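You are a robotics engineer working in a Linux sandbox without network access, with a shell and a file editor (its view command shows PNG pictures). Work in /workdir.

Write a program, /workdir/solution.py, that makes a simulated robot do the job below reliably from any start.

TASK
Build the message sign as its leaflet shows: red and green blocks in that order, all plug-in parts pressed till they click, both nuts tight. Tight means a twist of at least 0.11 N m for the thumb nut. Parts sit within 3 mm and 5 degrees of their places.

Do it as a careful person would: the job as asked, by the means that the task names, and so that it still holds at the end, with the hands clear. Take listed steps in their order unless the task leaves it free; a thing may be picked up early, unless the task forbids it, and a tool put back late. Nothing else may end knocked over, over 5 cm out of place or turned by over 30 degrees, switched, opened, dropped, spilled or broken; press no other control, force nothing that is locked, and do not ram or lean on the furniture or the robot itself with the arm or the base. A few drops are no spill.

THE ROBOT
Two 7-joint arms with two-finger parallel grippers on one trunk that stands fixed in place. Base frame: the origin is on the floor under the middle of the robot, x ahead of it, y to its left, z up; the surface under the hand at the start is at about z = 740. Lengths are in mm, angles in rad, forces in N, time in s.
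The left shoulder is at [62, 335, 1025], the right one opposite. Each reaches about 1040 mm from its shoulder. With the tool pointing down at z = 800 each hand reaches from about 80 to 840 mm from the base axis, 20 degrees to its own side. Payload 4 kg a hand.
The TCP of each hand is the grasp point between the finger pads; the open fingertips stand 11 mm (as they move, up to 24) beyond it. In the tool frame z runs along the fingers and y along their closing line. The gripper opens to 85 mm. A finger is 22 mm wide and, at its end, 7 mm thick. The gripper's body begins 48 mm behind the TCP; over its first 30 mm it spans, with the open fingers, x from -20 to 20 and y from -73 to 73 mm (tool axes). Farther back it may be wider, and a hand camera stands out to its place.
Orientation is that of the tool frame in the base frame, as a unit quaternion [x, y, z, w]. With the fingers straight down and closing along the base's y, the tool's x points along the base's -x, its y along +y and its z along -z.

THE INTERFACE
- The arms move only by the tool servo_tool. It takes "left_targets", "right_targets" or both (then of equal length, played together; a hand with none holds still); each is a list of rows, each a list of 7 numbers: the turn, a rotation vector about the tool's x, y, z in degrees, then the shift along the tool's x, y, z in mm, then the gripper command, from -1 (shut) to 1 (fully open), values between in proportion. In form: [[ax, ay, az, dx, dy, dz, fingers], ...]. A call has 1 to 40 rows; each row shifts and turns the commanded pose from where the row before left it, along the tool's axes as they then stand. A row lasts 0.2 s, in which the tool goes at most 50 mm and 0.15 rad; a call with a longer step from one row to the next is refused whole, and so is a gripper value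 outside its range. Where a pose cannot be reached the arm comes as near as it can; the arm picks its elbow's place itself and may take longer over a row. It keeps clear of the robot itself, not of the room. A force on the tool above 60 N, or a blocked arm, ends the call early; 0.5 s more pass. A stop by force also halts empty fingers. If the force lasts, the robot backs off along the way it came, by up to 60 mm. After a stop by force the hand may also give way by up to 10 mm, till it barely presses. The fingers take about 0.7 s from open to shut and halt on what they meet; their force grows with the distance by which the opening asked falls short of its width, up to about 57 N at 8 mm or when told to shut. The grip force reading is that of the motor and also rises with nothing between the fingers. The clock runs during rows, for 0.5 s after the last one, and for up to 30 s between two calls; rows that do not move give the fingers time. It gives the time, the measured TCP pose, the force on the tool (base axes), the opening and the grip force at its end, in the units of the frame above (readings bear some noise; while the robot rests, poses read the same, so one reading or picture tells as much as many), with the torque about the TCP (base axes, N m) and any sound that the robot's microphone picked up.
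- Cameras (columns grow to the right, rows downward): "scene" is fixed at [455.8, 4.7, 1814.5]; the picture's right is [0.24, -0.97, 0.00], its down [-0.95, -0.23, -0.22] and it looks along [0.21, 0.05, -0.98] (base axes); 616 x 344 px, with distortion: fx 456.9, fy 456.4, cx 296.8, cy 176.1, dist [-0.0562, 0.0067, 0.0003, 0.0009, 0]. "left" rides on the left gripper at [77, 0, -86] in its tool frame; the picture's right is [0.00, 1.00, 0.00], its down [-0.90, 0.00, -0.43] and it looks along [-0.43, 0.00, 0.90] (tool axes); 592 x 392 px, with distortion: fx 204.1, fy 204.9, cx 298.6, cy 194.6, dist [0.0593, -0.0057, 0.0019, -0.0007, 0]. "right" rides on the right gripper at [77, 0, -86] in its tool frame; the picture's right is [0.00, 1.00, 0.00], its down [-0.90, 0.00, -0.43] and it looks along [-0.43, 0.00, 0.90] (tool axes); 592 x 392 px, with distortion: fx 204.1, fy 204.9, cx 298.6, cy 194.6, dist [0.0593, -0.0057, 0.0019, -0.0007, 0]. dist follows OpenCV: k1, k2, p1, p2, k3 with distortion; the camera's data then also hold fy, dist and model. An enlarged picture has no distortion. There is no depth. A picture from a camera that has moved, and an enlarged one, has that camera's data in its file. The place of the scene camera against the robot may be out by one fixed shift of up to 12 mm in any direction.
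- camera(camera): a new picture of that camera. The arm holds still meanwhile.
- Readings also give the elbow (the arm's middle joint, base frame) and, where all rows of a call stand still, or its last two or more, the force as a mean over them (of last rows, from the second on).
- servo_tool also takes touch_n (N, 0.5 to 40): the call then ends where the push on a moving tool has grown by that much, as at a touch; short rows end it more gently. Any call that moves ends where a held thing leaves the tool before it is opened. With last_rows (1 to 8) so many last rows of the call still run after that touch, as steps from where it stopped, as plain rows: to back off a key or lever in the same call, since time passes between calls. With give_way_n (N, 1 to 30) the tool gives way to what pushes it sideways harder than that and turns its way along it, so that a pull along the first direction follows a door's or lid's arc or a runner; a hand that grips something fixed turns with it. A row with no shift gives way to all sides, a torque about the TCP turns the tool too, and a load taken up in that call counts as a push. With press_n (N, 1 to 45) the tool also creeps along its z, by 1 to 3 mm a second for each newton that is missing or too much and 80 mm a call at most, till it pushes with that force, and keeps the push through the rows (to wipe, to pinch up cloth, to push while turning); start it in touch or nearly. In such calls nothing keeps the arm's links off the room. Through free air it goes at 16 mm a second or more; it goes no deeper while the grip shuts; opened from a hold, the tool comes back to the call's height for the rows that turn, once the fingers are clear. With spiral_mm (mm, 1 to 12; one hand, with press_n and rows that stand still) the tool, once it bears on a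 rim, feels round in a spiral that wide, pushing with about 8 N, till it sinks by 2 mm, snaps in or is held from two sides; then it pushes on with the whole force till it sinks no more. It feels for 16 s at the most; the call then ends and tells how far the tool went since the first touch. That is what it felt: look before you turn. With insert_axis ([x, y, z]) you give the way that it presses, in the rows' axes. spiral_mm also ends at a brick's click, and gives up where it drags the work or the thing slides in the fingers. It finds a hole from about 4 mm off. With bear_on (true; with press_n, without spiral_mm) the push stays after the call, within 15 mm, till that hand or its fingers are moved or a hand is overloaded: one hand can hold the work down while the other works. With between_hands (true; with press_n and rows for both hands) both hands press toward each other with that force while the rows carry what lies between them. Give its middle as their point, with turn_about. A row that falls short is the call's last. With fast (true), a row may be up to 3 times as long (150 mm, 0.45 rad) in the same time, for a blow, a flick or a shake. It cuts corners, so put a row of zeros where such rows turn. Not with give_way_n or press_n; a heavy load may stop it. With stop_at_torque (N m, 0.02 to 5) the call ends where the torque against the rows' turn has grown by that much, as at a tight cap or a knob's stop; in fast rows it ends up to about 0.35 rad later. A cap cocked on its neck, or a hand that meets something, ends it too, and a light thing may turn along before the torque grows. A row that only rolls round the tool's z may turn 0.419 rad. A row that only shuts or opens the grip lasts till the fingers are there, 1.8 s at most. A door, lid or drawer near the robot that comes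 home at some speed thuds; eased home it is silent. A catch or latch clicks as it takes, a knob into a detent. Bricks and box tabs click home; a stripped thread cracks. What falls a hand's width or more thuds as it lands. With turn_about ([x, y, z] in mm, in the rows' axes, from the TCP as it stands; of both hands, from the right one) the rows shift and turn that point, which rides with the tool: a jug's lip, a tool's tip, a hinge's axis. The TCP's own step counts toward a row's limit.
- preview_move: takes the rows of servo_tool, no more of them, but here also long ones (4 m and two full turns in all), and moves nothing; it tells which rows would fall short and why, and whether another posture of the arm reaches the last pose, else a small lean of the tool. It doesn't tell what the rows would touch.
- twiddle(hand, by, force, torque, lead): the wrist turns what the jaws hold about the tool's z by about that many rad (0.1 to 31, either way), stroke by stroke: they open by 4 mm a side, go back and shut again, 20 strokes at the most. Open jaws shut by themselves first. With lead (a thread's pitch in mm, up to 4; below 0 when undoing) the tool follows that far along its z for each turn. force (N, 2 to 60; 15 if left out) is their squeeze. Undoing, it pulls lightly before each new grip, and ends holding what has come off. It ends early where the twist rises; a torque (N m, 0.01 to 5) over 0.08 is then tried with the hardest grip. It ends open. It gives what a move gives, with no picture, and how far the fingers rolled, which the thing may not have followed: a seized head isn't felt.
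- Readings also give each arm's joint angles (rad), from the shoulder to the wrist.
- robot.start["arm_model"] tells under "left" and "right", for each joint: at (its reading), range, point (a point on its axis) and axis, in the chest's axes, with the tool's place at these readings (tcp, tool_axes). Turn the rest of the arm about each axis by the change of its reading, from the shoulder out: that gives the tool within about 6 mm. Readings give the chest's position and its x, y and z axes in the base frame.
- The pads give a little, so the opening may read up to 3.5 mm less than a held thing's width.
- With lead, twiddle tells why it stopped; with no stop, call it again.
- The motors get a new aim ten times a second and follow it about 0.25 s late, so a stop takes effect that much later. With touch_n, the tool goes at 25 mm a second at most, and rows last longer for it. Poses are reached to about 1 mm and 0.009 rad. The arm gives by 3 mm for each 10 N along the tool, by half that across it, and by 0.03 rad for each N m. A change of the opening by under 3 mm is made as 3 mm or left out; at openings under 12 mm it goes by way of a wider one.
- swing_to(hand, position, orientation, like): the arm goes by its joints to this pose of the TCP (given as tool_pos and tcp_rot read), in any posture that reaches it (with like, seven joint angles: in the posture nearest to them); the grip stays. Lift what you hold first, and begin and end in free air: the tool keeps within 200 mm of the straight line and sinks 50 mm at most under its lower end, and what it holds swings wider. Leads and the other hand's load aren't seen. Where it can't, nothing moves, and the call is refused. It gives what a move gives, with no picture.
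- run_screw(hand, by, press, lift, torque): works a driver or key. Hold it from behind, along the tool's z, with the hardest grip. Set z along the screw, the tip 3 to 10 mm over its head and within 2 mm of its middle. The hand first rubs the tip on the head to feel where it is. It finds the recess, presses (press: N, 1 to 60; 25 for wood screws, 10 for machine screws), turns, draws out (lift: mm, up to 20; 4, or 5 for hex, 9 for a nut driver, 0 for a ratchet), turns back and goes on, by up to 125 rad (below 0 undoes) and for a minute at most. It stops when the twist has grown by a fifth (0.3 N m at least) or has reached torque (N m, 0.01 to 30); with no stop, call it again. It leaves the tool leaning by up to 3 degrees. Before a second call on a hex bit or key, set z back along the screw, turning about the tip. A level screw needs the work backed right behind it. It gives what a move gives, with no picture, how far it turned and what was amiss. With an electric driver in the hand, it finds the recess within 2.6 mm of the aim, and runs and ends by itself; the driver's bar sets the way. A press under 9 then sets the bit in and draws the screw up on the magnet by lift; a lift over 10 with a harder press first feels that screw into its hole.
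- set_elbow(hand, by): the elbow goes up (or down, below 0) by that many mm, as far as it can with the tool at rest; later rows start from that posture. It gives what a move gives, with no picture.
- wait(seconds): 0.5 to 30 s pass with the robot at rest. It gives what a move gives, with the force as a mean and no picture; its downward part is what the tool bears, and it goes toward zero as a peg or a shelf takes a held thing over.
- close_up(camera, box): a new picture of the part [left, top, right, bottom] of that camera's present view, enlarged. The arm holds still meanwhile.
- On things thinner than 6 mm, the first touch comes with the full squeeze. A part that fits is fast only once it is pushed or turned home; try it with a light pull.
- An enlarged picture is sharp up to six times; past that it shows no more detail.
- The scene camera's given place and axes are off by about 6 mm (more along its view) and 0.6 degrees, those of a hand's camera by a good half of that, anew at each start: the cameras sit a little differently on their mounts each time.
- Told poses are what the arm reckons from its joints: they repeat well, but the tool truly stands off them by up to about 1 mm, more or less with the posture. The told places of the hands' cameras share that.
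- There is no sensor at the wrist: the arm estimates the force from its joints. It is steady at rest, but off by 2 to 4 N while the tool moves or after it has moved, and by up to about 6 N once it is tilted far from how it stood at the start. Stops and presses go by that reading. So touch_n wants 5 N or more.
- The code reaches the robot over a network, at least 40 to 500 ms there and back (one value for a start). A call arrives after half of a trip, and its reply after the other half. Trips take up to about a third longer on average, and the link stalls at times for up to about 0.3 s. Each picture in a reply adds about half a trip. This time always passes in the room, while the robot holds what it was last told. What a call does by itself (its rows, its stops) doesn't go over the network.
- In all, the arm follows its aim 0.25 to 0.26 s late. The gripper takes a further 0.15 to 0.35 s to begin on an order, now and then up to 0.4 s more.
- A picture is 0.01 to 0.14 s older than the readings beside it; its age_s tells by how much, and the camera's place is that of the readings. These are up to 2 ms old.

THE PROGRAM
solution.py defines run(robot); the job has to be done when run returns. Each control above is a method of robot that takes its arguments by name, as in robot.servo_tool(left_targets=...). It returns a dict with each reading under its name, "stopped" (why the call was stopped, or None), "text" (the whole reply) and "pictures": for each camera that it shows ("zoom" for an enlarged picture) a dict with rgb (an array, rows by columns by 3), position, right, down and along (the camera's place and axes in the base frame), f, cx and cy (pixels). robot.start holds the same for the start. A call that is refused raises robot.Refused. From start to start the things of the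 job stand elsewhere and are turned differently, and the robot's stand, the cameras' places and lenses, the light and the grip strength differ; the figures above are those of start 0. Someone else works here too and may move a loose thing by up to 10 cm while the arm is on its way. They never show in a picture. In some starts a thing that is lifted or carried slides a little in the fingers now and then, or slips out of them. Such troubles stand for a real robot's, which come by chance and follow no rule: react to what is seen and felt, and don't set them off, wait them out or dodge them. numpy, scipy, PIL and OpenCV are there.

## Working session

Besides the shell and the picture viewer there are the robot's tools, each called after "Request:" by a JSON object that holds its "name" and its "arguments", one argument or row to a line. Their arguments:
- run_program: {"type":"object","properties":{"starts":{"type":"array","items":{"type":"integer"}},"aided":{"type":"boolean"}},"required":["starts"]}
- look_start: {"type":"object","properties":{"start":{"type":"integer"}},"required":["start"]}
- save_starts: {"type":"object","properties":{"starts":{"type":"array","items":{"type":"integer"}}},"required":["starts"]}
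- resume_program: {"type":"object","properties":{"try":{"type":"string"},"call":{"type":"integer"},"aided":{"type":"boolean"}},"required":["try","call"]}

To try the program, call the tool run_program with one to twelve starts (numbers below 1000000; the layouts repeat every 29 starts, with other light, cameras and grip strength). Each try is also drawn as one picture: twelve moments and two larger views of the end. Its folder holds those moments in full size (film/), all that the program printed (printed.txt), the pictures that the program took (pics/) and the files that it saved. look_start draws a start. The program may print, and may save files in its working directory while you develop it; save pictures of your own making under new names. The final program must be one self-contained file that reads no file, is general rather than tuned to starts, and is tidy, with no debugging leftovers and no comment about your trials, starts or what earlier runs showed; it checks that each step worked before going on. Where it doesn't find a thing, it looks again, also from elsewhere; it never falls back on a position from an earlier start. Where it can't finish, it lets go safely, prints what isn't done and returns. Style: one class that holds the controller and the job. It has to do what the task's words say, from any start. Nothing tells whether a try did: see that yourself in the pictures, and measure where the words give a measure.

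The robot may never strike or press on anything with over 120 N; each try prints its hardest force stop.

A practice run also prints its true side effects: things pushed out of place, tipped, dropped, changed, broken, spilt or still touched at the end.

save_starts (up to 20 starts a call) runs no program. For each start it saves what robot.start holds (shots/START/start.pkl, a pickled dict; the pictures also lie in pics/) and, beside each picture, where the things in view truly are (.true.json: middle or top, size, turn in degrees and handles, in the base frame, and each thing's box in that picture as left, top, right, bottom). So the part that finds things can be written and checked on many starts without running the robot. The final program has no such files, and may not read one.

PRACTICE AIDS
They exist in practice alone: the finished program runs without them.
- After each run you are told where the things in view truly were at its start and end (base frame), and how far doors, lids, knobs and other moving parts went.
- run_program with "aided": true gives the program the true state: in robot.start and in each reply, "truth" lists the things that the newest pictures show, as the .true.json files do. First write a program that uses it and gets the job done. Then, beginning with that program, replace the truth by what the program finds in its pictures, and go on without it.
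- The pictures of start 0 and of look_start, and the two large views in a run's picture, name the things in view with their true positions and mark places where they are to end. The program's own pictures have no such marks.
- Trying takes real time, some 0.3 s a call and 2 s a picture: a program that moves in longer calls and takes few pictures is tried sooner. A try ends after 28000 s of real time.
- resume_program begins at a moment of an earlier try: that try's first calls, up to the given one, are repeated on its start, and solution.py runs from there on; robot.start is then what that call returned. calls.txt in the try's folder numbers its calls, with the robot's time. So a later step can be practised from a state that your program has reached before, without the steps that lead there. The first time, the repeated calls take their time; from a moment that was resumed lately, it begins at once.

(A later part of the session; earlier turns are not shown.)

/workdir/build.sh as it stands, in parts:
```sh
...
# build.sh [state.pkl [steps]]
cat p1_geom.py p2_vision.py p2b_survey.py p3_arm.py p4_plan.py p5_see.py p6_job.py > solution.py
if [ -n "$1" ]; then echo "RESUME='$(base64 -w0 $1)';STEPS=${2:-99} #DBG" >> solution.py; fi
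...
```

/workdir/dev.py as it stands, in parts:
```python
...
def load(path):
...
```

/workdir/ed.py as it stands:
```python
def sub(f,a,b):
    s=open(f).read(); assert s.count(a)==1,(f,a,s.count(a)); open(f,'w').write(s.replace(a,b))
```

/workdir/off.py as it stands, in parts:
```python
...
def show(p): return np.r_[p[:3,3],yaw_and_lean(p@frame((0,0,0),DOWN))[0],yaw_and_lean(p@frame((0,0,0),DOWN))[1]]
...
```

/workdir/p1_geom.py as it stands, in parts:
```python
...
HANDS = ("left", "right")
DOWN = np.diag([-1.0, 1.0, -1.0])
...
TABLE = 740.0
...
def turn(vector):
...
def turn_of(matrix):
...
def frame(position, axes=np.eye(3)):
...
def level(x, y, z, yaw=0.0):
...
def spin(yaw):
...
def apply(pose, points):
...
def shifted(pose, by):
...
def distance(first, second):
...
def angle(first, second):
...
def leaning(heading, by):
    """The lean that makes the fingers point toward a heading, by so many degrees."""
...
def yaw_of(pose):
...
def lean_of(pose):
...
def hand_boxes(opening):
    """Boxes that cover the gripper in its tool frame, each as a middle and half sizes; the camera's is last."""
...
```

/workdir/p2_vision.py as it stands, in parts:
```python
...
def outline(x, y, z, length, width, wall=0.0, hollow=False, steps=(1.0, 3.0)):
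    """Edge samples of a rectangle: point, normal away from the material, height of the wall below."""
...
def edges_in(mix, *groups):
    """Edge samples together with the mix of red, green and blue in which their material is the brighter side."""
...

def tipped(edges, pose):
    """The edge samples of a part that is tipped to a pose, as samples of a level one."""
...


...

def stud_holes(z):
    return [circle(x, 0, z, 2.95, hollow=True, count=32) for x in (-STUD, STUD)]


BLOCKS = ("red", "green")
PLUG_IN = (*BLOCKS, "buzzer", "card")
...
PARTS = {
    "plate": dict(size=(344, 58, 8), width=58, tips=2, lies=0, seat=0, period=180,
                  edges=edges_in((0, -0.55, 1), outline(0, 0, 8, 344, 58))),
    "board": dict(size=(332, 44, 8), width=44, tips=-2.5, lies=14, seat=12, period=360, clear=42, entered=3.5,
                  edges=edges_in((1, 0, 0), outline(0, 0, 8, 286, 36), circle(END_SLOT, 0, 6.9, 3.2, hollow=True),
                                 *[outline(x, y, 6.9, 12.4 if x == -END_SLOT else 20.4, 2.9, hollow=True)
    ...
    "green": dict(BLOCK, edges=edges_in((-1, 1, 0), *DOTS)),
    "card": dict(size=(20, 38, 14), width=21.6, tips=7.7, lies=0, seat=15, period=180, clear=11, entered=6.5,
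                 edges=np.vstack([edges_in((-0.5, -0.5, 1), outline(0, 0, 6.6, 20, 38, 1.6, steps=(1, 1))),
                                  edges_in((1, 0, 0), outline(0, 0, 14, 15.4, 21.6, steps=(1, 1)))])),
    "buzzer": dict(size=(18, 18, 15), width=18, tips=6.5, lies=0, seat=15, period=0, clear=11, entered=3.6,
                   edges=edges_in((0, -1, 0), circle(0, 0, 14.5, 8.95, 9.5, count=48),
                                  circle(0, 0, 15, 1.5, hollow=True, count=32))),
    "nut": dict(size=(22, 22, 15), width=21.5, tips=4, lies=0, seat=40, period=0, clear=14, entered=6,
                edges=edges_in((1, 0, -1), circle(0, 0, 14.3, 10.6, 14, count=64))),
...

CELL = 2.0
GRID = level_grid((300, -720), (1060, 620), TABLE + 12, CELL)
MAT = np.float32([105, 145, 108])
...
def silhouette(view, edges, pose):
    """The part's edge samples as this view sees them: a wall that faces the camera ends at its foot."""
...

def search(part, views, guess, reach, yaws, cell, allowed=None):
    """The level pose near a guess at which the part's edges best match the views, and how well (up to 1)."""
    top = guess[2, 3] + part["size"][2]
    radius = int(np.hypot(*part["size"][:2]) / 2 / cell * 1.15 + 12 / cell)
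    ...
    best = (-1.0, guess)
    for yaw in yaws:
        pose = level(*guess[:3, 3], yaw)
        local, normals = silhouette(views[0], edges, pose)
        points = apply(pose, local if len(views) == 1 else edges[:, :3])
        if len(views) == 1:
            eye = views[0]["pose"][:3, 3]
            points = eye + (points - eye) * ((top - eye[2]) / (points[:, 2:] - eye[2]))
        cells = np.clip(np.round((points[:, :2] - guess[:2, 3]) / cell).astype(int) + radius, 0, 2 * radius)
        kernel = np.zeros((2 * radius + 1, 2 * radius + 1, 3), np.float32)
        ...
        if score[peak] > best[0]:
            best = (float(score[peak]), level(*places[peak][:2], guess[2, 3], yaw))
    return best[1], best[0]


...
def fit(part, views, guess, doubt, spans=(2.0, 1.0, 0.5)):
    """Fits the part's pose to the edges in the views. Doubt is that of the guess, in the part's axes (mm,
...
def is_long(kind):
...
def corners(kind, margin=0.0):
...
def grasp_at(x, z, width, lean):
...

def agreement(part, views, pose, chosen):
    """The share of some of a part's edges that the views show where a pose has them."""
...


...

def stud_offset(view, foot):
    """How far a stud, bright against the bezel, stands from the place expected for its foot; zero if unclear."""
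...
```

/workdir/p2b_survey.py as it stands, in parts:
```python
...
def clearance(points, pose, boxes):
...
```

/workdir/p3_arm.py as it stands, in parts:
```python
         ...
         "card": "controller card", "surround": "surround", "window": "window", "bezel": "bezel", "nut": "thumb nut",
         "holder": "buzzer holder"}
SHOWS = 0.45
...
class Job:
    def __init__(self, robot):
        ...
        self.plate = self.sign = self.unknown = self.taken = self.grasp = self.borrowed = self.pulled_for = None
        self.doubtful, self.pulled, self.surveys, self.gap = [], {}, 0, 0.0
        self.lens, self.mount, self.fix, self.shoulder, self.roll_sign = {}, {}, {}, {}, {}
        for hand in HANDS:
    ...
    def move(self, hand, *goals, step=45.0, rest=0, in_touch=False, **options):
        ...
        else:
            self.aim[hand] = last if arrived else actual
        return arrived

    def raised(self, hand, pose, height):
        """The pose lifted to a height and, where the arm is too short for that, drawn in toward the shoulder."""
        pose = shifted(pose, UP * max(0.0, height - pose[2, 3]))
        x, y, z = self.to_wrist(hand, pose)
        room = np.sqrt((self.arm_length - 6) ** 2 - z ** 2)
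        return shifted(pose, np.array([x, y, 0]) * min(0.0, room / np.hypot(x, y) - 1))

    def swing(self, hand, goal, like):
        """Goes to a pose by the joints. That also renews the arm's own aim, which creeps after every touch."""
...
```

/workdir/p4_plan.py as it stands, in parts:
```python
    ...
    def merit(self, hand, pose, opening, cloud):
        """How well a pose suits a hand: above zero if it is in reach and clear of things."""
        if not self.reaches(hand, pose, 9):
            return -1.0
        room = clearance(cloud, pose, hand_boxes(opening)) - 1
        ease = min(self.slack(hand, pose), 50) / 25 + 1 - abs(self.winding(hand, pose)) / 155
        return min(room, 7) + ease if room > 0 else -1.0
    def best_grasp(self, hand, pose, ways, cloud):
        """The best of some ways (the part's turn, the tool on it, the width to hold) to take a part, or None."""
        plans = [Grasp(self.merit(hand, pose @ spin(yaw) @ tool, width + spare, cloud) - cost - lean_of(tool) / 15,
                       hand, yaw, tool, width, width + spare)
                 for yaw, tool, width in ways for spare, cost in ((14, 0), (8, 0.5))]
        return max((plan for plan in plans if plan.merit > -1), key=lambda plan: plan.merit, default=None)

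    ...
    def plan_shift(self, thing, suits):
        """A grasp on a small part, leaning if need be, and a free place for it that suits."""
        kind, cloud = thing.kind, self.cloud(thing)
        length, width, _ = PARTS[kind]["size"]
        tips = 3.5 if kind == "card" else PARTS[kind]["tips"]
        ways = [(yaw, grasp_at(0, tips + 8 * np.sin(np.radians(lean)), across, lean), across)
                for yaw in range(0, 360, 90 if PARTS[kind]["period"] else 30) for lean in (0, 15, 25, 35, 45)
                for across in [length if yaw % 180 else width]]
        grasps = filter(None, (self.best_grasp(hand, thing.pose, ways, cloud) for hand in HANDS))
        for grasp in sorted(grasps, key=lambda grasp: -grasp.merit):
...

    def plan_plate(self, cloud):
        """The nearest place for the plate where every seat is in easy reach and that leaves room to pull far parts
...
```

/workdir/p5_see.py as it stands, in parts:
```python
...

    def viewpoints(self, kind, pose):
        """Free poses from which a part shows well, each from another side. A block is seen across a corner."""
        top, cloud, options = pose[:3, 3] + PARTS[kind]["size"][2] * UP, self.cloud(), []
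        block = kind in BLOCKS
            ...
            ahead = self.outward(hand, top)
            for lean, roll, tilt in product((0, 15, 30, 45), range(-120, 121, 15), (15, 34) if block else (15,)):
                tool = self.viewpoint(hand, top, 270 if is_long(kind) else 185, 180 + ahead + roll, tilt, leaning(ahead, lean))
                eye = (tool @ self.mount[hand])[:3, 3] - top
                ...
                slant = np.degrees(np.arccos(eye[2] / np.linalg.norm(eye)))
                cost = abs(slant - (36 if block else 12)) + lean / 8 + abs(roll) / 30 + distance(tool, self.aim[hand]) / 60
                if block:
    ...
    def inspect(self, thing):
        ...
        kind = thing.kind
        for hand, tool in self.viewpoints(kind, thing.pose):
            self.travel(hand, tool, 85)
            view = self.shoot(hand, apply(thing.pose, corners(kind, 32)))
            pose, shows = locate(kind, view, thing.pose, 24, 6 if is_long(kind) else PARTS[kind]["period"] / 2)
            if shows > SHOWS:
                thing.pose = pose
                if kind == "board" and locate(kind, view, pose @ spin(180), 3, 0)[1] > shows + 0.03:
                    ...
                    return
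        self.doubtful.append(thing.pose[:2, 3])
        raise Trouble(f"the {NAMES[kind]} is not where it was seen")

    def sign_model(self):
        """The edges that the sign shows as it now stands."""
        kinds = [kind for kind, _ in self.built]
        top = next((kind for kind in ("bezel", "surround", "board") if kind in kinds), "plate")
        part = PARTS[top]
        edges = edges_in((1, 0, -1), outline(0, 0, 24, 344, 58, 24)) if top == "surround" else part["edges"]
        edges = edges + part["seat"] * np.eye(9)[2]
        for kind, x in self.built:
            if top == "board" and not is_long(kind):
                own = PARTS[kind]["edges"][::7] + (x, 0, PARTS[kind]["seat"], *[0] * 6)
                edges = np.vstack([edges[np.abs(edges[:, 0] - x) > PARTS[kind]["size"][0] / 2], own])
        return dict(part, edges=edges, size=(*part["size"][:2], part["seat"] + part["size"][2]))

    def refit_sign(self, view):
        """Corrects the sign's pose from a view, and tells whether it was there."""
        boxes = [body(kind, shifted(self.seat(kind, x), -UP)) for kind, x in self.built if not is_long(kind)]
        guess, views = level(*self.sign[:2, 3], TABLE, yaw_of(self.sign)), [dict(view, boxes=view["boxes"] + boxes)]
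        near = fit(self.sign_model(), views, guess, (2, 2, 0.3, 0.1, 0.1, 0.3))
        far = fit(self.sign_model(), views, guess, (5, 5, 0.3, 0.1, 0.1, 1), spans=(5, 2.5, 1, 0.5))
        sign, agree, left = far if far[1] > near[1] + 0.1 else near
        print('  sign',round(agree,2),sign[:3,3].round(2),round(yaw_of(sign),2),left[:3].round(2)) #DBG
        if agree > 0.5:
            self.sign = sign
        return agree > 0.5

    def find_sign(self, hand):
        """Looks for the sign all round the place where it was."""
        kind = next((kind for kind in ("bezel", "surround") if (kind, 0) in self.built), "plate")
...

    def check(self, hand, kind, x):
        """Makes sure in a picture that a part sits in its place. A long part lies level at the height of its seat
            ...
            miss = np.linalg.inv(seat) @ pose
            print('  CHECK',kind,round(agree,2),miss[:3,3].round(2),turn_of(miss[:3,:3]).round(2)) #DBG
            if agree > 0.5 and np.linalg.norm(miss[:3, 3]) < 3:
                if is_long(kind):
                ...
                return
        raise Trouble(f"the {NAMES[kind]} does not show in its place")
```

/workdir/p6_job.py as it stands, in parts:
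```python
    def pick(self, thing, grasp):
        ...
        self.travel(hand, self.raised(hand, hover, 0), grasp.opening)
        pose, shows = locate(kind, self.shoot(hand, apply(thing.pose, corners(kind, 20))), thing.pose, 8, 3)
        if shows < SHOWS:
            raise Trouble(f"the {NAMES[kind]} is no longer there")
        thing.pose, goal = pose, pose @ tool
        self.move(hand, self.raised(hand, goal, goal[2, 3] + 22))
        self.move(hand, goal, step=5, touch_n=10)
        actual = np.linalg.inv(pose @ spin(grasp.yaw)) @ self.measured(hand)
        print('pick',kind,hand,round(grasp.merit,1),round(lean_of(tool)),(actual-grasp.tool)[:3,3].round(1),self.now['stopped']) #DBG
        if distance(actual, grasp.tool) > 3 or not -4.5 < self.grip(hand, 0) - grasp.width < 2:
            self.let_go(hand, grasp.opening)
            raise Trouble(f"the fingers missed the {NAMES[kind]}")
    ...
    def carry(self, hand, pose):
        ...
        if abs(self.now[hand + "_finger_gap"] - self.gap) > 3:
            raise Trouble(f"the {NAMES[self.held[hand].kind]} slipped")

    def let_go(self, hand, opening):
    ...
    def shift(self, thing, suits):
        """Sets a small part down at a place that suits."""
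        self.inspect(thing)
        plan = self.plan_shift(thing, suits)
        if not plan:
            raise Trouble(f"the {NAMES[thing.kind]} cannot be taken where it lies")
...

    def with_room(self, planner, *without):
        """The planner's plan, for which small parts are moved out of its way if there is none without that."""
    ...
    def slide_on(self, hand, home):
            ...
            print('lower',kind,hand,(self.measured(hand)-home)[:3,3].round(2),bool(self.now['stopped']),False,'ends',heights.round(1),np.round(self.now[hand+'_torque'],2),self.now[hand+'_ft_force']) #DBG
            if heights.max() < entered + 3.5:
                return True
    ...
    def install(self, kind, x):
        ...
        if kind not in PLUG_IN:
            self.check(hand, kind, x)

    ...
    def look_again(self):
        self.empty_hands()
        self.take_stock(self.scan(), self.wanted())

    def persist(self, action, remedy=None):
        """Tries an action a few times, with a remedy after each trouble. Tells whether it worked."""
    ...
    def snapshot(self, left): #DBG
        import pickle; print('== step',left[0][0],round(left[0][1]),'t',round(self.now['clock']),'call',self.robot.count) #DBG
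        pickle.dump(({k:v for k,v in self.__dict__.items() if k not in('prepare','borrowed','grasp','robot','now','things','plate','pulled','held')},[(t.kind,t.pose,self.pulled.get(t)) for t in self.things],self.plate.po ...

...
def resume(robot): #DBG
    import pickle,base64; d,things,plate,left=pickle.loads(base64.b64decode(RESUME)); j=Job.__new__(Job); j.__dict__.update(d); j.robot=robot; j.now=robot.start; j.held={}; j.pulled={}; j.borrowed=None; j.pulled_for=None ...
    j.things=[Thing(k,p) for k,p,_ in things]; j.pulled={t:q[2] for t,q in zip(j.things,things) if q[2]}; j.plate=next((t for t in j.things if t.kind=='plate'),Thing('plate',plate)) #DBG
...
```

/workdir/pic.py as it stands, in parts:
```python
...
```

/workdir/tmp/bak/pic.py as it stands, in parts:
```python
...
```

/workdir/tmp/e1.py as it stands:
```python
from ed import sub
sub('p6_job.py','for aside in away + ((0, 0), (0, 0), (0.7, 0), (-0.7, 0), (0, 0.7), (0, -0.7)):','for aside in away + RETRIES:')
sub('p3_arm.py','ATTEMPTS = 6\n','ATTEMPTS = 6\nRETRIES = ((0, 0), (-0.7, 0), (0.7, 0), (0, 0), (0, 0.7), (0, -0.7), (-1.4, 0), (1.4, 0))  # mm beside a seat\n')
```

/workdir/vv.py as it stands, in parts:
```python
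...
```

Request:
{"name": "resume_program", "arguments": {
  "try": "048_start111",
  "call": 254
}}

```text
start 111: the program ran to its end; ended at 536 s after 52 calls; force stops 0; side effects: none; picture: runs/051_start111/film.png
truly, at the start (base frame, mm): sign back plate middle [633.0, 30.0, 764.0], turned -87.0 degrees; driver board middle [522.0, 228.0, 758.0], turned -88.0 degrees; sign surround middle [538.0, -132.0, 752.0], turned -89.0 degrees; sign window middle [819.0, 233.0, 755.0], turned -79.0 degrees; sign bezel middle [778.0, -165.0, 756.0], turned -90.0 degrees; green dot matrix block middle [595.0, 412.0, 747.0], turned -133.0 degrees; red dot matrix block middle [609.0, 277.0, 747.0], turned -155.0 degrees; red dot matrix block middle [638.0, -243.0, 747.0], turned 96.0 degrees; green dot matrix block middle [544.0, -363.0, 747.0], turned -163.0 degrees; red dot matrix block middle [677.0, 407.0, 747.0], turned 51.0 degrees; red dot matrix block middle [701.0, 257.0, 747.0], turned -164.0 degrees; controller card middle [854.0, -132.0, 747.0], turned -2.0 degrees; buzzer middle [682.0, -347.0, 748.0], turned -9.0 degrees; thumb nut middle [488.0, -339.0, 747.0], turned -120.0 degrees; thumb nut middle [724.0, 112.0, 747.0], turned 121.0 degrees; parts rest middle [522.0, 228.0, 747.0], turned -88.0 degrees
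truly, at the end (base frame, mm): sign back plate middle [633.0, 31.0, 764.0], turned -86.0 degrees; driver board middle [633.0, 30.0, 756.0], turned -86.0 degrees; sign surround middle [538.0, -132.0, 752.0], turned -89.0 degrees; sign window middle [819.0, 233.0, 755.0], turned -79.0 degrees; sign bezel middle [778.0, -165.0, 756.0], turned -90.0 degrees; green dot matrix block middle [626.0, 127.0, 762.0], turned 95.0 degrees; red dot matrix block middle [632.0, 50.0, 762.0], turned 94.0 degrees; red dot matrix block middle [637.0, -28.0, 762.0], turned 94.0 degrees; green dot matrix block middle [634.0, 11.0, 762.0], turned -86.0 degrees; red dot matrix block middle [640.0, -66.0, 762.0], turned -86.0 degrees; red dot matrix block middle [629.0, 88.0, 762.0], turned 94.0 degrees; controller card middle [854.0, -132.0, 747.0], turned -2.0 degrees; buzzer middle [476.0, 73.0, 747.0], turned -12.0 degrees; thumb nut middle [488.0, -339.0, 747.0], turned -120.0 degrees; thumb nut middle [724.0, 112.0, 747.0], turned 121.0 degrees; parts rest middle [522.0, 228.0, 747.0], turned -88.0 degrees
```

```bash
cd /workdir && cat runs/051_start111/log.txt | cut -c1-150; python3 pic.py runs/051_start111 36 60 3
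```

```text
  locate buzzer 0.86 0.96 [ 682.3 -346.5  740.1] -0.0
  locate buzzer 0.85 1.0 [ 682.6 -346.3  740.2] -0.0
pick buzzer right 10.0 0 [ 0.6 -0.6  0.2] None
  taken 0.98 [ 0.52 -0.43 -0.  ] [-0.02 -0.13  0.  ]
  put buzzer 0.5 0.1
  locate buzzer 0.87 0.97 [479.2  72.5 740.1] -0.0
  locate buzzer 0.86 1.0 [478.5  72.2 740.1] 0.0
pick buzzer left 10.0 0 [-0.  -0.4  0.4] None
  taken 0.86 [-0.34 -0.66 -0.01] [ 0.04 -0.14  0.  ]
yaw -30.00003512185353 [478.51  72.16 749.  ]
MISMATCH 64 10
[]Traceback (most recent call last):
  File "/workdir/pic.py", line 10, in <module>
    mont([P[k] for k in ks],'tmp/m.png',n,1290//n)
    ~~~~^^^^^^^^^^^^^^^^^^^^^^^^^^^^^^^^^^^^^^^^^^
  File "/workdir/mont.py", line 5, in mont
    H=max(i.shape[0] for i in ims); W=max(i.shape[1] for i in ims)
ValueError: max() iterable argument is empty
```

View /workdir/tmp/m.png

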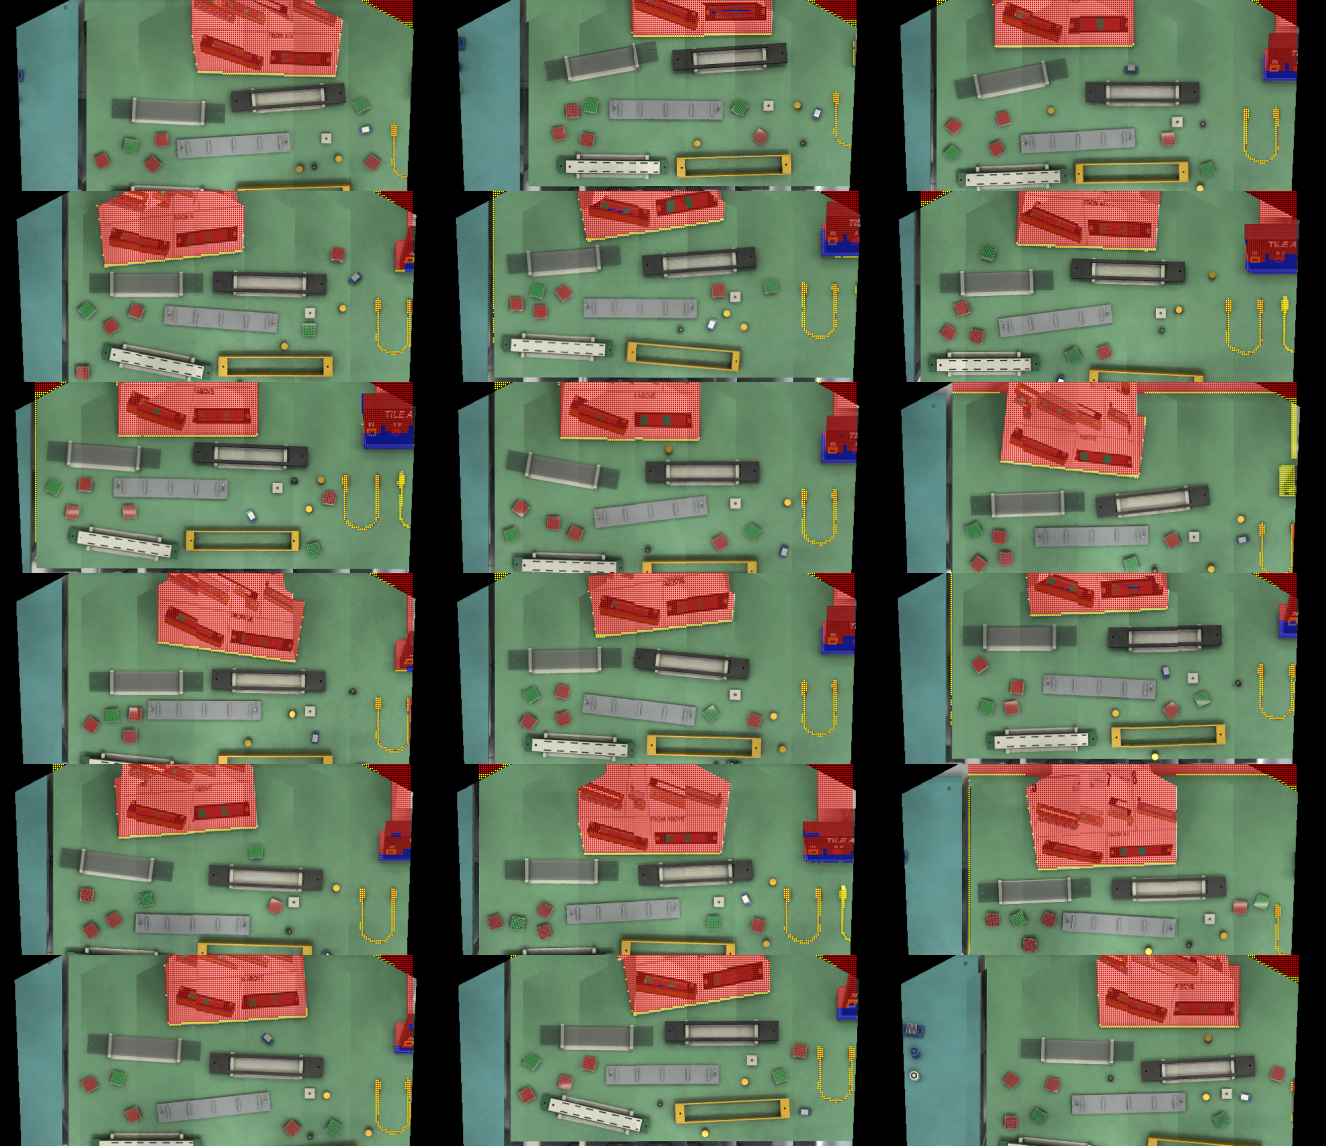

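```bash
cd /workdir && python3 pic.py runs/051_start111 290 310 2
```

```text
MISMATCH 64 10
[290, 297, 299, 302, 306]
```

View /workdir/tmp/m.png

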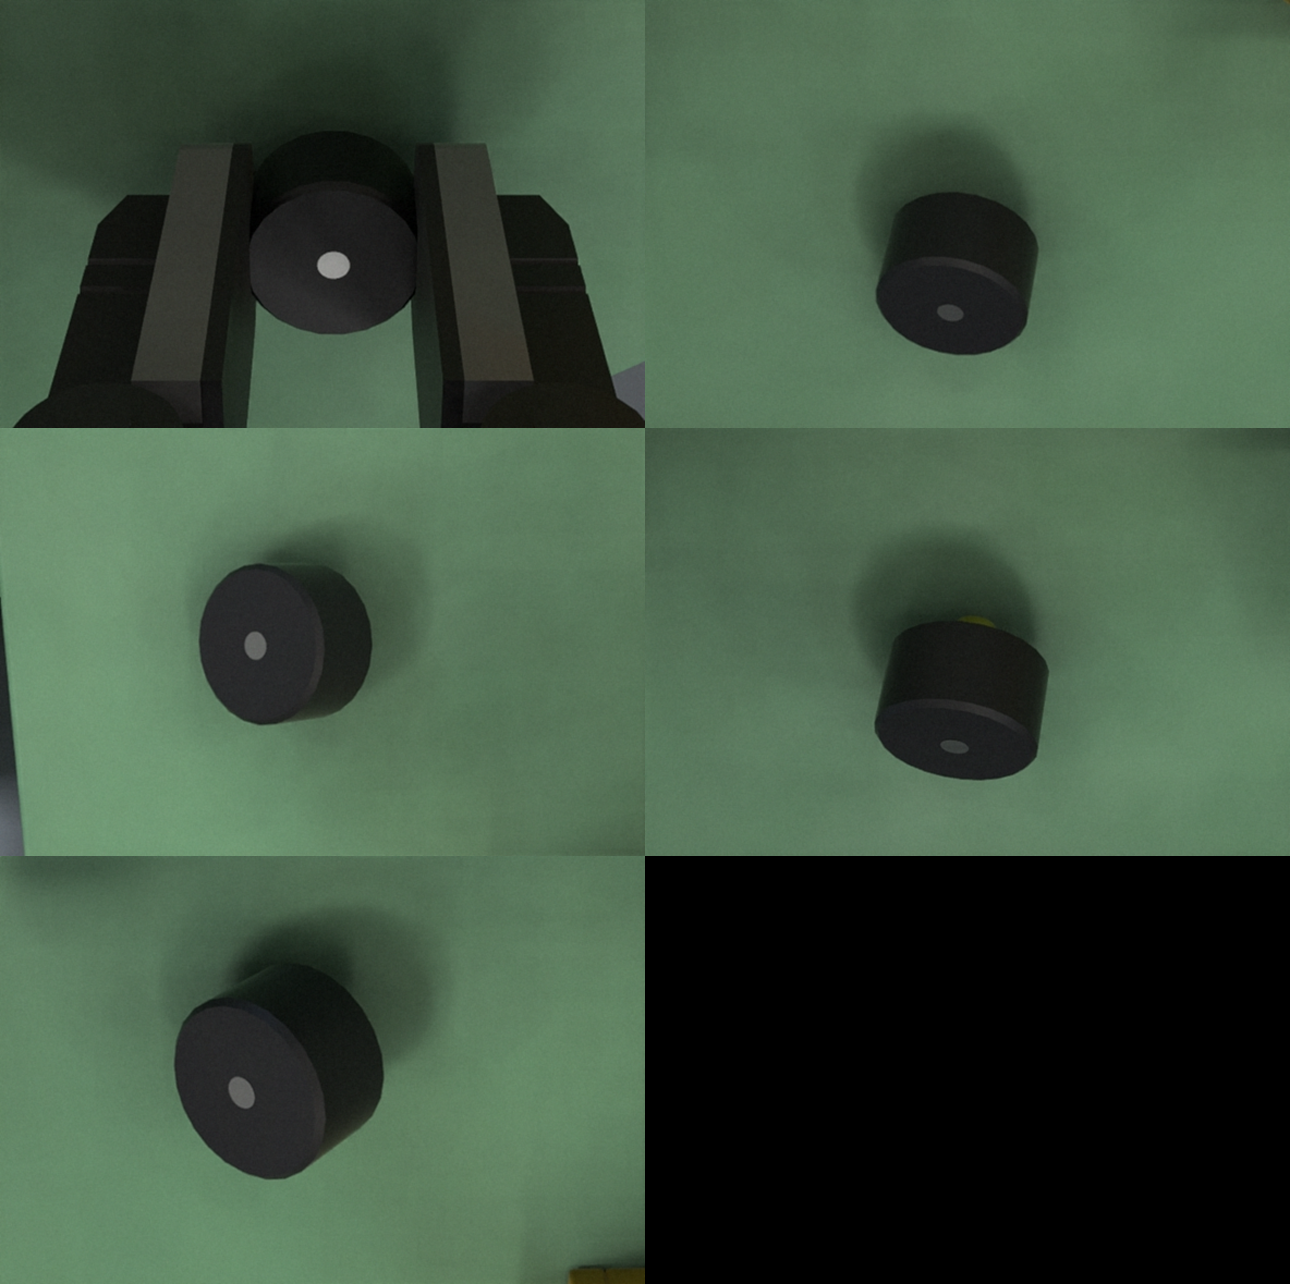

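```bash
cd /workdir && ./px - <<'E'
from ed import sub
f='p2_vision.py'
s=open(f).read(); a=s.index('def tipped('); b=s.index('def stud_holes'); s=s[:a]+'''def drum(radius, length):
    """Edge samples of a drum that lies along x."""
    edges = outline(0, 0, radius, length, 2 * radius, steps=(0.7, 0.7))
    rise = np.sqrt(radius ** 2 - edges[:, 1] ** 2)
    return edges + np.outer(rise, (0, 0, 1, 0, 0, 2))


'''+s[b:]; open(f,'w').write(s)
sub(f,'''    "nut": dict(''','''    "toppled": dict(size=(20, 18, 18), width=18, tips=4, lies=0, period=360,
                    edges=np.vstack([edges_in((0, -1, 0), drum(9, 9.5)),
                                     edges_in((1, 0, -1), outline(-7.5, 0, 9, 5.5, 6, steps=(0.5, 0.5)))])),
    "nut": dict(''')
sub(f,'''def search(part, views, guess, reach, yaws, cell, allowed=None):
    """The level pose near a guess at which the part's edges best match the views, and how well (up to 1)."""
''','''def search(part, views, guess, reach, yaws, cell, allowed=None, tilts=((0, 0),)):
    """The pose near a guess at which the part's edges best match the views, and how well (up to 1). The part is
    tried with each tilt about the middle of its top."""
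''')
sub(f,'''    for yaw in yaws:
        pose = level(*guess[:3, 3], yaw)
        local, normals = silhouette(views[0], edges, pose)
        points = apply(pose, local if len(views) == 1 else edges[:, :3])
        if len(views) == 1:
            eye = views[0]["pose"][:3, 3]
            points = eye + (points - eye) * ((top - eye[2]) / (points[:, 2:] - eye[2]))
''','''    for yaw, tilt in product(yaws, tilts):
        pose = level(*guess[:2, 3], top, yaw) @ frame((0, 0, 0), turn((*tilt, 0))) @ frame((0, 0, -part["size"][2]))
        local, normals = silhouette(views[0], edges, pose)
        points = apply(pose, local if len(views) == 1 else edges[:, :3])
        if len(views) == 1:
            rays = points - views[0]["pose"][:3, 3]
            points = points + rays * (top - points[:, 2:]) / rays[:, 2:]
            normals = np.cross(rays, np.cross(pose[:3, 2], normals))[:, :2] * np.sign(-rays @ pose[:3, 2:3])
            normals /= np.linalg.norm(normals, axis=1, keepdims=True)
''')
sub(f,'''            best = (float(score[peak]), level(*places[peak][:2], guess[2, 3], yaw))''',
'''            best = (float(score[peak]), shifted(pose, (*(places[peak][:2] - guess[:2, 3]), 0)))''')
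sub(f,'''def stud_offset(''','''def locate_askew(kind, views, guess, reach, allowed=None):
    """A part that may lie tilted or on other things, within reach of a guess: its pose and how well it shows.
    Each match in one view is tried at several depths against all views."""
    part, found = PARTS[kind], []
    if is_long(kind):
        cell, yaws = 1.5, yaw_of(guess) + np.arange(-30, 31)
        tilts = [(0, 0), (-20, 0), (20, 0), (0, -6), (0, 6)]
    else:
        cell, yaws = 0.6, range(0, part["period"] or 1, 5)
        tilts = [(0, 0)] + [leaning(heading, by) for heading in range(0, 360, 30) for by in (22, 40)]
    for view, height in product(views, (4, 24)):
        rough, score = search(part, [view], level(*guess[:2, 3], TABLE + height), (reach, reach), yaws, cell, allowed, tilts)
        ray = rough[:3, 3] - view["pose"][:3, 3]
        for depth in range(-12, 25, 4):
            pose, agree, _ = fit(part, views, shifted(rough, ray * depth / ray[2]), (3, 3, 3, 6, 6, 3), (4 * cell, 2 * cell, 0.6))
            found.append((agree, pose))
        print('   rough',round(score,2),rough[:3,3].round(),round(lean_of(rough@frame((0,0,0),DOWN))),np.round([f[0] for f in found[-10:]],2)) #DBG
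    agree, pose = max(found, key=lambda match: match[0])
    return pose, agree


def stud_offset(''')
E
cat > tmp/t1.py <<'E'
exec(open('/workdir/vv.py').read())
R=Run('048_start111'); R.P=pics('runs/051_start111'); vs=[R.V(k,'left') for k in (297,299,302,306)]
g=level(478,72,740)
for v in vs: locate('buzzer',v,g,24,0); locate('toppled',v,g,24,180)
t=time.time(); p,a=locate_askew('buzzer',vs[:3],g,20); print(show(p),a,time.time()-t)
R=Run('048_start112'); vs=[R.V(k,'left') for k in (399,401,403,406)]
g=level(459,-145,740)
for v in vs: locate('buzzer',v,g,24,0); p,_=locate('toppled',v,g,24,180); print([round(locate('toppled',v,p@spin(180),3,0)[1],2)])
t=time.time(); p,a=locate_askew('buzzer',vs[:3],g,20); print(show(p),a,time.time()-t)
E
./px tmp/t1.py; for k in buzzer nut card red green; do echo $k $(grep -h "locate $k" runs/04[38]_*/log.txt | grep -v zzz | awk '{print ($3<$4?$3:$4)}' | sort -n | awk '{a[NR]=$1} END{for(i=1;i<=NR;i+=int(NR/25)+1) printf a[i]" "}'); done
```

```text
MISMATCH 64 10
  locate buzzer 0.5 0.29 [475.4  73.9 739.9] -0.0
  locate toppled 0.55 0.34 [471.5  74.5 740. ] -11.46
  locate buzzer 0.62 0.53 [470.7  75.6 740. ] 0.0
  locate toppled 0.55 0.22 [477.9  75.8 740.1] -152.73
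  locate buzzer 0.58 0.39 [475.1  73.8 740. ] 0.0
  locate toppled 0.74 0.39 [473.9  74.1 740.1] -9.58
  locate buzzer 0.57 0.42 [470.9  76.4 740. ] 0.0
  locate toppled 0.67 0.29 [474.6  75.2 739.9] -67.3
   rough 0.77 [481.  75. 748.] 40 [0.71 0.71 0.72 0.72 0.49 0.31 0.35 0.28 0.23 0.25]
   rough 0.69 [487.  74. 768.] 40 [0.31 0.33 0.25 0.3  0.3  0.22 0.27 0.24 0.14 0.21]
   rough 0.84 [480.  77. 748.] 40 [0.38 0.72 0.73 0.52 0.42 0.29 0.34 0.32 0.36 0.4 ]
   rough 0.76 [481.  81. 768.] 40 [0.28 0.35 0.33 0.34 0.39 0.35 0.38 0.3  0.35 0.44]
   rough 0.69 [482.  71. 748.] 40 [0.71 0.72 0.72 0.73 0.35 0.28 0.24 0.27 0.2  0.24]
   rough 0.59 [493.  74. 768.] 40 [0.22 0.27 0.38 0.41 0.36 0.21 0.17 0.18 0.19 0.19]
[479.02  72.69 741.37   3.14  -9.75 -34.7 ] 0.7333333333333333 1.5849299430847168
  locate buzzer 0.48 0.45 [ 459.8 -147.2  740. ] -0.0
  locate toppled 0.82 0.45 [ 460.9 -140.4  740. ] -105.57
  locate toppled 0.81 0.77 [ 460.9 -140.3  740. ] 74.52
[0.77]
  locate buzzer 0.5 0.49 [ 458.3 -142.   740. ] -0.0
  locate toppled 0.8 0.62 [ 461.  -140.4  740. ] -105.92
  locate toppled 0.83 0.88 [ 461.  -140.5  740. ] 73.96
[0.83]
  locate buzzer 0.53 0.53 [ 459.4 -140.8  740. ] -0.0
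  locate toppled 0.8 0.47 [ 461.2 -140.9  740.1] -106.17
  locate toppled 0.79 0.63 [ 460.9 -141.1  739.9] 73.99
[0.63]
  locate buzzer 0.49 0.5 [ 459.1 -143.4  740. ] -0.0
  locate toppled 0.75 0.43 [ 460.8 -140.6  740.1] -105.04
  locate toppled 0.74 0.6 [ 461.1 -140.6  740. ] 75.63
[0.6]
   rough 0.69 [ 461. -139.  748.] 40 [0.48 0.44 0.44 0.45 0.36 0.34 0.3  0.35 0.31 0.3 ]
   rough 0.67 [ 468. -143.  768.] 40 [0.36 0.38 0.34 0.35 0.31 0.38 0.32 0.29 0.3  0.34]
   rough 0.7 [ 458. -137.  748.] 40 [0.44 0.42 0.35 0.36 0.36 0.3  0.31 0.3  0.32 0.32]
   rough 0.69 [ 462. -142.  768.] 40 [0.4  0.3  0.29 0.3  0.28 0.3  0.36 0.37 0.35 0.32]
   rough 0.69 [ 463. -143.  745.] 22 [0.44 0.45 0.48 0.5  0.44 0.41 0.41 0.43 0.38 0.39]
   rough 0.64 [ 462. -140.  765.] 22 [0.37 0.4  0.39 0.37 0.38 0.31 0.36 0.3  0.32 0.34]
[ 462.76 -144.98  745.24   -1.31  -32.19  -12.13] 0.5041666666666667 1.4451916217803955
buzzer 0.22 0.29 0.4 0.42 0.45 0.5 0.83 0.85 0.85 0.85 0.85 0.86 0.86 0.87 0.87 0.87 0.87 0.87 0.87 0.87 0.88 0.88
nut 0.0 0.0 0.25 0.62 0.67 0.69 0.7 0.72 0.72 0.73 0.75 0.77 0.77 0.78 0.78 0.79 0.8 0.81 0.82 0.83 0.83
card 0.65 0.66 0.67 0.67 0.68 0.69 0.71 0.71 0.72 0.72 0.75 0.76 0.78 0.79 0.81 0.81 0.82 0.83 0.84 0.85
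red 0.05 0.32 0.72 0.75 0.77 0.78 0.78 0.8 0.8 0.81 0.82 0.83 0.83 0.83 0.84 0.84 0.85 0.85 0.85 0.86 0.86 0.87 0.89
green 0.0 0.64 0.71 0.73 0.74 0.75 0.76 0.76 0.77 0.78 0.79 0.8 0.81 0.81 0.81 0.82 0.82 0.82 0.83 0.83 0.84
```

```bash
cd /workdir && ./px - <<'E'
from ed import sub
f='p2_vision.py'
sub(f,'''                    edges=np.vstack([edges_in((0, -1, 0), drum(9, 9.5)),
                                     edges_in((1, 0, -1), outline(-7.5, 0, 9, 5.5, 6, steps=(0.5, 0.5)))])),
''','''                    edges=edges_in((0.6, -1, 0), drum(9, 9.5), outline(-7.5, 0, 9, 5.5, 6, steps=(0.7, 0.4)))),
''')
sub(f,'''seat=15, period=0, clear=11, entered=3.6,''','''seat=15, period=0, clear=11, entered=3.6, shows=0.65,''')
sub(f,'''period=360, clear=42, entered=3.5,''','''period=360, clear=42, entered=3.5, rough=(36, 3),''')
sub(f,'''period=180, clear=11, entered=6.5,''','''period=180, clear=11, entered=6.5, rough=(20, 3.5),''')
sub(f,'''
CELL = 2.0''','''TOPPLED = frame((-10.25, 0, 9), turn((0, 90, 0)))  # the buzzer's own frame when it lies on its side

CELL = 2.0''')
sub(f,'''def agreement(''','''def rough_grasps(kind):
    """Ways to take a part from wherever it lies: its turn, the tool on it and the width to hold."""
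    part = PARTS[kind]
    width, tips = part.get("rough", (part["width"], max(part["tips"], 0.6)))
    if is_long(kind):
        return [(yaw, grasp_at(x, tips, width, 0), width) for yaw in (0, 180) for x in (0, 35, 70, -35)]
    return [(yaw, grasp_at(0, max(tips, 1.5 + 11 * np.sin(np.radians(lean))), across, lean), across)
            for yaw in range(0, 360, {0: 30, 360: 180}.get(part["period"], 90)) for lean in (0, 15, 25, 35, 45, 55)
            for across in [part["size"][1] if yaw % 180 else width]]


def lies_level(kind, pose, height):
    """Whether a part's underside is at this height over the table."""
    return np.abs(apply(pose, corners(kind))[::2, 2] - TABLE - height).max() < 2.5


def agreement(''')
f='p3_arm.py'
sub(f,'''         "holder": "buzzer holder"}''','''         "holder": "buzzer holder", "toppled": "toppled buzzer"}''')
sub(f,'''        self.doubtful, self.pulled, self.surveys, self.gap = [], {}, 0, 0.0
''','''        self.doubtful, self.pulled, self.homes, self.fallen, self.surveys, self.gap = [], {}, {}, None, 0, 0.0
''')
sub(f,'''            self.aim[hand] = last if arrived else actual
        return arrived
''','''            self.aim[hand] = last if arrived else actual
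        if "left the tool" in stopped and hand in self.held:
            self.lose(hand)
        return arrived

    def lose(self, hand):
        """Notes where a part has slipped out of a hand."""
        kind = self.held.pop(hand).kind
        self.fallen = Thing(kind, self.measured(hand) @ self.hold[hand])
        raise Trouble(f"the {NAMES[kind]} slipped")
''')
f='p4_plan.py'
sub(f,'''        if not self.reaches(hand, pose, 9):
            return -1.0
        room = clearance(cloud, pose, hand_boxes(opening)) - 1
''','''        boxes, outward = hand_boxes(opening), np.radians(self.outward(hand, pose[:3, 3]))
        lowest = pose[2, 3] + min(pose[2, :3] @ middle - np.abs(pose[2, :3]) @ half for middle, half in boxes)
        bent_back = pose[:2, 2] @ (np.cos(outward), np.sin(outward)) < -0.6
        if lowest < TABLE + 0.5 or bent_back or not self.reaches(hand, pose, 9):
            return -1.0
        room = clearance(cloud, pose, boxes) - 1
''')
sub(f,'''        plans = [Grasp(self.merit(hand, pose @ spin(yaw) @ tool, width + spare, cloud) - cost - lean_of(tool) / 15,
                       hand, yaw, tool, width, width + spare)
                 for yaw, tool, width in ways for spare, cost in ((14, 0), (8, 0.5))]
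''','''        plans = []
        for (yaw, tool, width), (spare, cost) in product(ways, ((14, 0), (8, 0.5))):
            goal = pose @ spin(yaw) @ tool
            merit = self.merit(hand, goal, width + spare, cloud) - cost - max(lean_of(tool), lean_of(goal)) / 15
            plans.append(Grasp(merit, hand, yaw, tool, width, width + spare))
''')
sub(f,'''        kind, cloud = thing.kind, self.cloud(thing)
        length, width, _ = PARTS[kind]["size"]
        tips = 3.5 if kind == "card" else PARTS[kind]["tips"]
        ways = [(yaw, grasp_at(0, tips + 8 * np.sin(np.radians(lean)), across, lean), across)
                for yaw in range(0, 360, 90 if PARTS[kind]["period"] else 30) for lean in (0, 15, 25, 35, 45)
                for across in [length if yaw % 180 else width]]
''','''        cloud, ways = self.cloud(thing), rough_grasps(thing.kind)
''')
sub(f,'''    def plan_plate(''','''    def plan_return(self, thing):
        """A grasp with which a long part can be laid back where it was taken from, and that place."""
        cloud, home, grasps = self.cloud(thing), self.homes[thing.kind], []
        for hand in HANDS:
            ways = [way for way in rough_grasps(thing.kind) if self.best_grasp(hand, home, [way], cloud)]
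            grasps.append(self.best_grasp(hand, thing.pose, ways, cloud))
        grasp = max(filter(None, grasps), key=lambda grasp: grasp.merit, default=None)
        return grasp and (grasp, home @ spin(grasp.yaw))

    def plan_plate(''')
f='p5_see.py'
sub(f,'''    def viewpoints(self, kind, pose):
        """Free poses from which a part shows well, each from another side. A block is seen across a corner."""
''','''    def viewpoints(self, kind, pose, span, best_slant):
        """Free poses from which a part shows well, each from another side. A block is seen across a corner."""
''')
sub(f,'''(15, 34) if block else (15,)):
                tool = self.viewpoint(hand, top, 270 if is_long(kind) else 185, 180 + ahead''','''(15, 34) if block else (15,)):
                tool = self.viewpoint(hand, top, span, 180 + ahead''')
sub(f,"abs(slant - (36 if block else 12))","abs(slant - best_slant)")
sub(f,'''        for hand, tool in self.viewpoints(kind, thing.pose):
''','''        for hand, tool in self.viewpoints(kind, thing.pose, 270 if is_long(kind) else 185, 36 if kind in BLOCKS else 12):
''')
sub(f,'''            if shows > SHOWS:
                thing.pose = pose''','''            if shows > PARTS[kind].get("shows", SHOWS):
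                thing.pose = pose''')
sub(f,'''        self.doubtful.append(thing.pose[:2, 3])
        raise Trouble(f"the {NAMES[kind]} is not where it was seen")
''','''        self.doubtful.append(thing.pose[:2, 3])
        if kind in PLUG_IN or kind == "nut":
            self.things.remove(thing)
            self.fallen = thing
        raise Trouble(f"the {NAMES[kind]} is not where it was seen")

    def find_fallen(self, kind, spot):
        """Looks from three sides for a part that has fallen near a spot. Returns it as it lies, or None."""
        spot, views = level(*spot[:2, 3], TABLE, yaw_of(spot)), []
        for hand, tool in self.viewpoints(kind, spot, 320 if is_long(kind) else 250, 22):
            self.travel(hand, tool, 85)
            views.append(self.shoot(hand, apply(spot, corners(kind, 85))))
        others = [thing.pose for thing in self.things if thing.kind == kind]
        others += [self.seat(kind, x) for built, x in self.built if built == kind]

        def allowed(places):
            gaps = [np.linalg.norm(places[..., :2] - other[:2, 3], axis=2) for other in others]
            return np.min(gaps, 0, initial=99) > PARTS[kind]["size"][0] / 2

        if len(views) < 2:
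            return None
        found = [(kind, *locate_askew(kind, views, spot, 75, allowed))]
        if kind == "buzzer":
            found += [("toppled", *locate("toppled", view, spot, 75, 180)) for view in views]
        kind, pose, shows = max(found, key=lambda match: match[2])
        print('  FALLEN',kind,round(shows,2),pose[:3,3].round(1),round(yaw_of(pose),1),(pose[2,:2]*57.3).round(1),'spot',spot[:2,3].round()) #DBG
        if lies_level(kind, pose, 0):
            pose = level(*pose[:2, 3], TABLE, yaw_of(pose))
        return Thing(kind, pose) if shows > SHOWS else None
''')
sub(f,'''            print('  CHECK',kind,round(agree,2),miss[:3,3].round(2),turn_of(miss[:3,:3]).round(2)) #DBG
''','''            if is_long(kind):
                along = PARTS[kind]["edges"][:, 0]
                agree = min(agreement(PARTS[kind], [view], pose, end * along > 125) for end in (-1, 1))
            print('  CHECK',kind,round(agree,2),miss[:3,3].round(2),turn_of(miss[:3,:3]).round(2)) #DBG
''')
sub(f,'''        raise Trouble(f"the {NAMES[kind]} does not show in its place")''','''        if is_long(kind):
            self.fallen = Thing(kind, self.seat(kind, x, self.turned))
        raise Trouble(f"the {NAMES[kind]} does not show in its place")''')
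sub(f,"def check(self, hand, kind, x):","def check(self, hand, kind, x, turned):")
sub(f,"self.turned","turned")
f='p6_job.py'
sub(f,"self.check(hand, kind, x)","self.check(hand, kind, x, turned)")
sub(f,'''        pose, shows = locate(kind, self.shoot(hand, apply(thing.pose, corners(kind, 20))), thing.pose, 8, 3)
        if shows < SHOWS:
            raise Trouble(f"the {NAMES[kind]} is no longer there")
        thing.pose, goal = pose, pose @ tool
''','''        if lies_level(kind, thing.pose, PARTS[kind]["lies"]):
            pose, shows = locate(kind, self.shoot(hand, apply(thing.pose, corners(kind, 20))), thing.pose, 8, 3)
            if shows < SHOWS:
                raise Trouble(f"the {NAMES[kind]} is no longer there")
            thing.pose = self.homes[kind] = pose
        goal = thing.pose @ tool
''')
sub(f,"actual = np.linalg.inv(pose @ spin(grasp.yaw)) @ self.measured(hand)","actual = np.linalg.inv(thing.pose @ spin(grasp.yaw)) @ self.measured(hand)")
sub(f,'''        if distance(actual, grasp.tool) > 3 or not -4.5 < self.grip(hand, 0) - grasp.width < 2:
''','''        arrived = distance(actual, grasp.tool) < 3 and angle(actual, grasp.tool) < 4
        if not (arrived and -4.5 < self.grip(hand, 0) - grasp.width < 2):
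            print('  gap',self.now[hand+'_finger_gap']) #DBG
''')
sub(f,'''            raise Trouble(f"the {NAMES[self.held[hand].kind]} slipped")
''','''            self.lose(hand)
''')
sub(f,'''        """Sets a small part down at a place that suits."""
        self.inspect(thing)
        plan = self.plan_shift(thing, suits)
''','''        """Sets a small part down at a place that suits, and a long one where it was taken from."""
        if lies_level(thing.kind, thing.pose, PARTS[thing.kind]["lies"]):
            self.inspect(thing)
        plan = self.plan_return(thing) if is_long(thing.kind) else self.plan_shift(thing, suits)
''')
sub(f,'''    def with_room(''','''    def retrieve(self):
        """Finds the part that has fallen and, unless it lies as it should, lays it so. A buzzer on its side is first
        moved to where the hand can lean as far as it takes to stand it up."""
        thing = self.find_fallen(self.fallen.kind, self.fallen.pose)
        if thing:
            self.things.append(thing)
            self.fallen = Thing(self.fallen.kind, thing.pose)
            if thing.kind == "toppled":
                ways = rough_grasps("buzzer")
                self.shift(thing, lambda pose, cloud: any(self.best_grasp(hand, pose @ TOPPLED, ways, cloud) for hand in HANDS))
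                self.fallen.pose = thing.pose
                self.inspect(thing)
                thing.kind, thing.pose = "buzzer", thing.pose @ TOPPLED
            if not lies_level(thing.kind, thing.pose, PARTS[thing.kind]["lies"]):
                self.shift(thing, lambda pose, cloud: True)
        self.fallen = None

    def with_room(''')
sub(f,'''            if heights.max() < entered + 3.5:''','''            if (self.measured(hand) - home)[2, 3] < entered and heights.max() < entered + 3.5:''')
sub(f,'''        self.empty_hands()
        self.take_stock(self.scan(), self.wanted())''','''        self.empty_hands()
        if self.fallen:
            self.retrieve()
        self.take_stock(self.scan(), self.wanted())''')
sub(f,"j.pulled={}; j.borrowed=None;","j.pulled={}; j.homes={}; j.fallen=None; j.borrowed=None;")
sub(f,"k not in('prepare',","k not in('fallen','prepare',")
E
grep -n "NAMES\]" p*.py; python3 -c "
import pickle; s=pickle.load(open('shots/0/start.pkl','rb')); print(s['arm_model']['left']['range'])"
```

```text
p6_job.py:302:        order = self.read_leaflet(self.take_stock(views, [*NAMES]))
[[-3.05433, 3.05433], [-2.19911, 2.19911], [-3.05433, 3.05433], [0.03491, 2.53073], [-3.05433, 3.05433], [-2.04204, 2.04204], [-3.05433, 3.05433]]
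```

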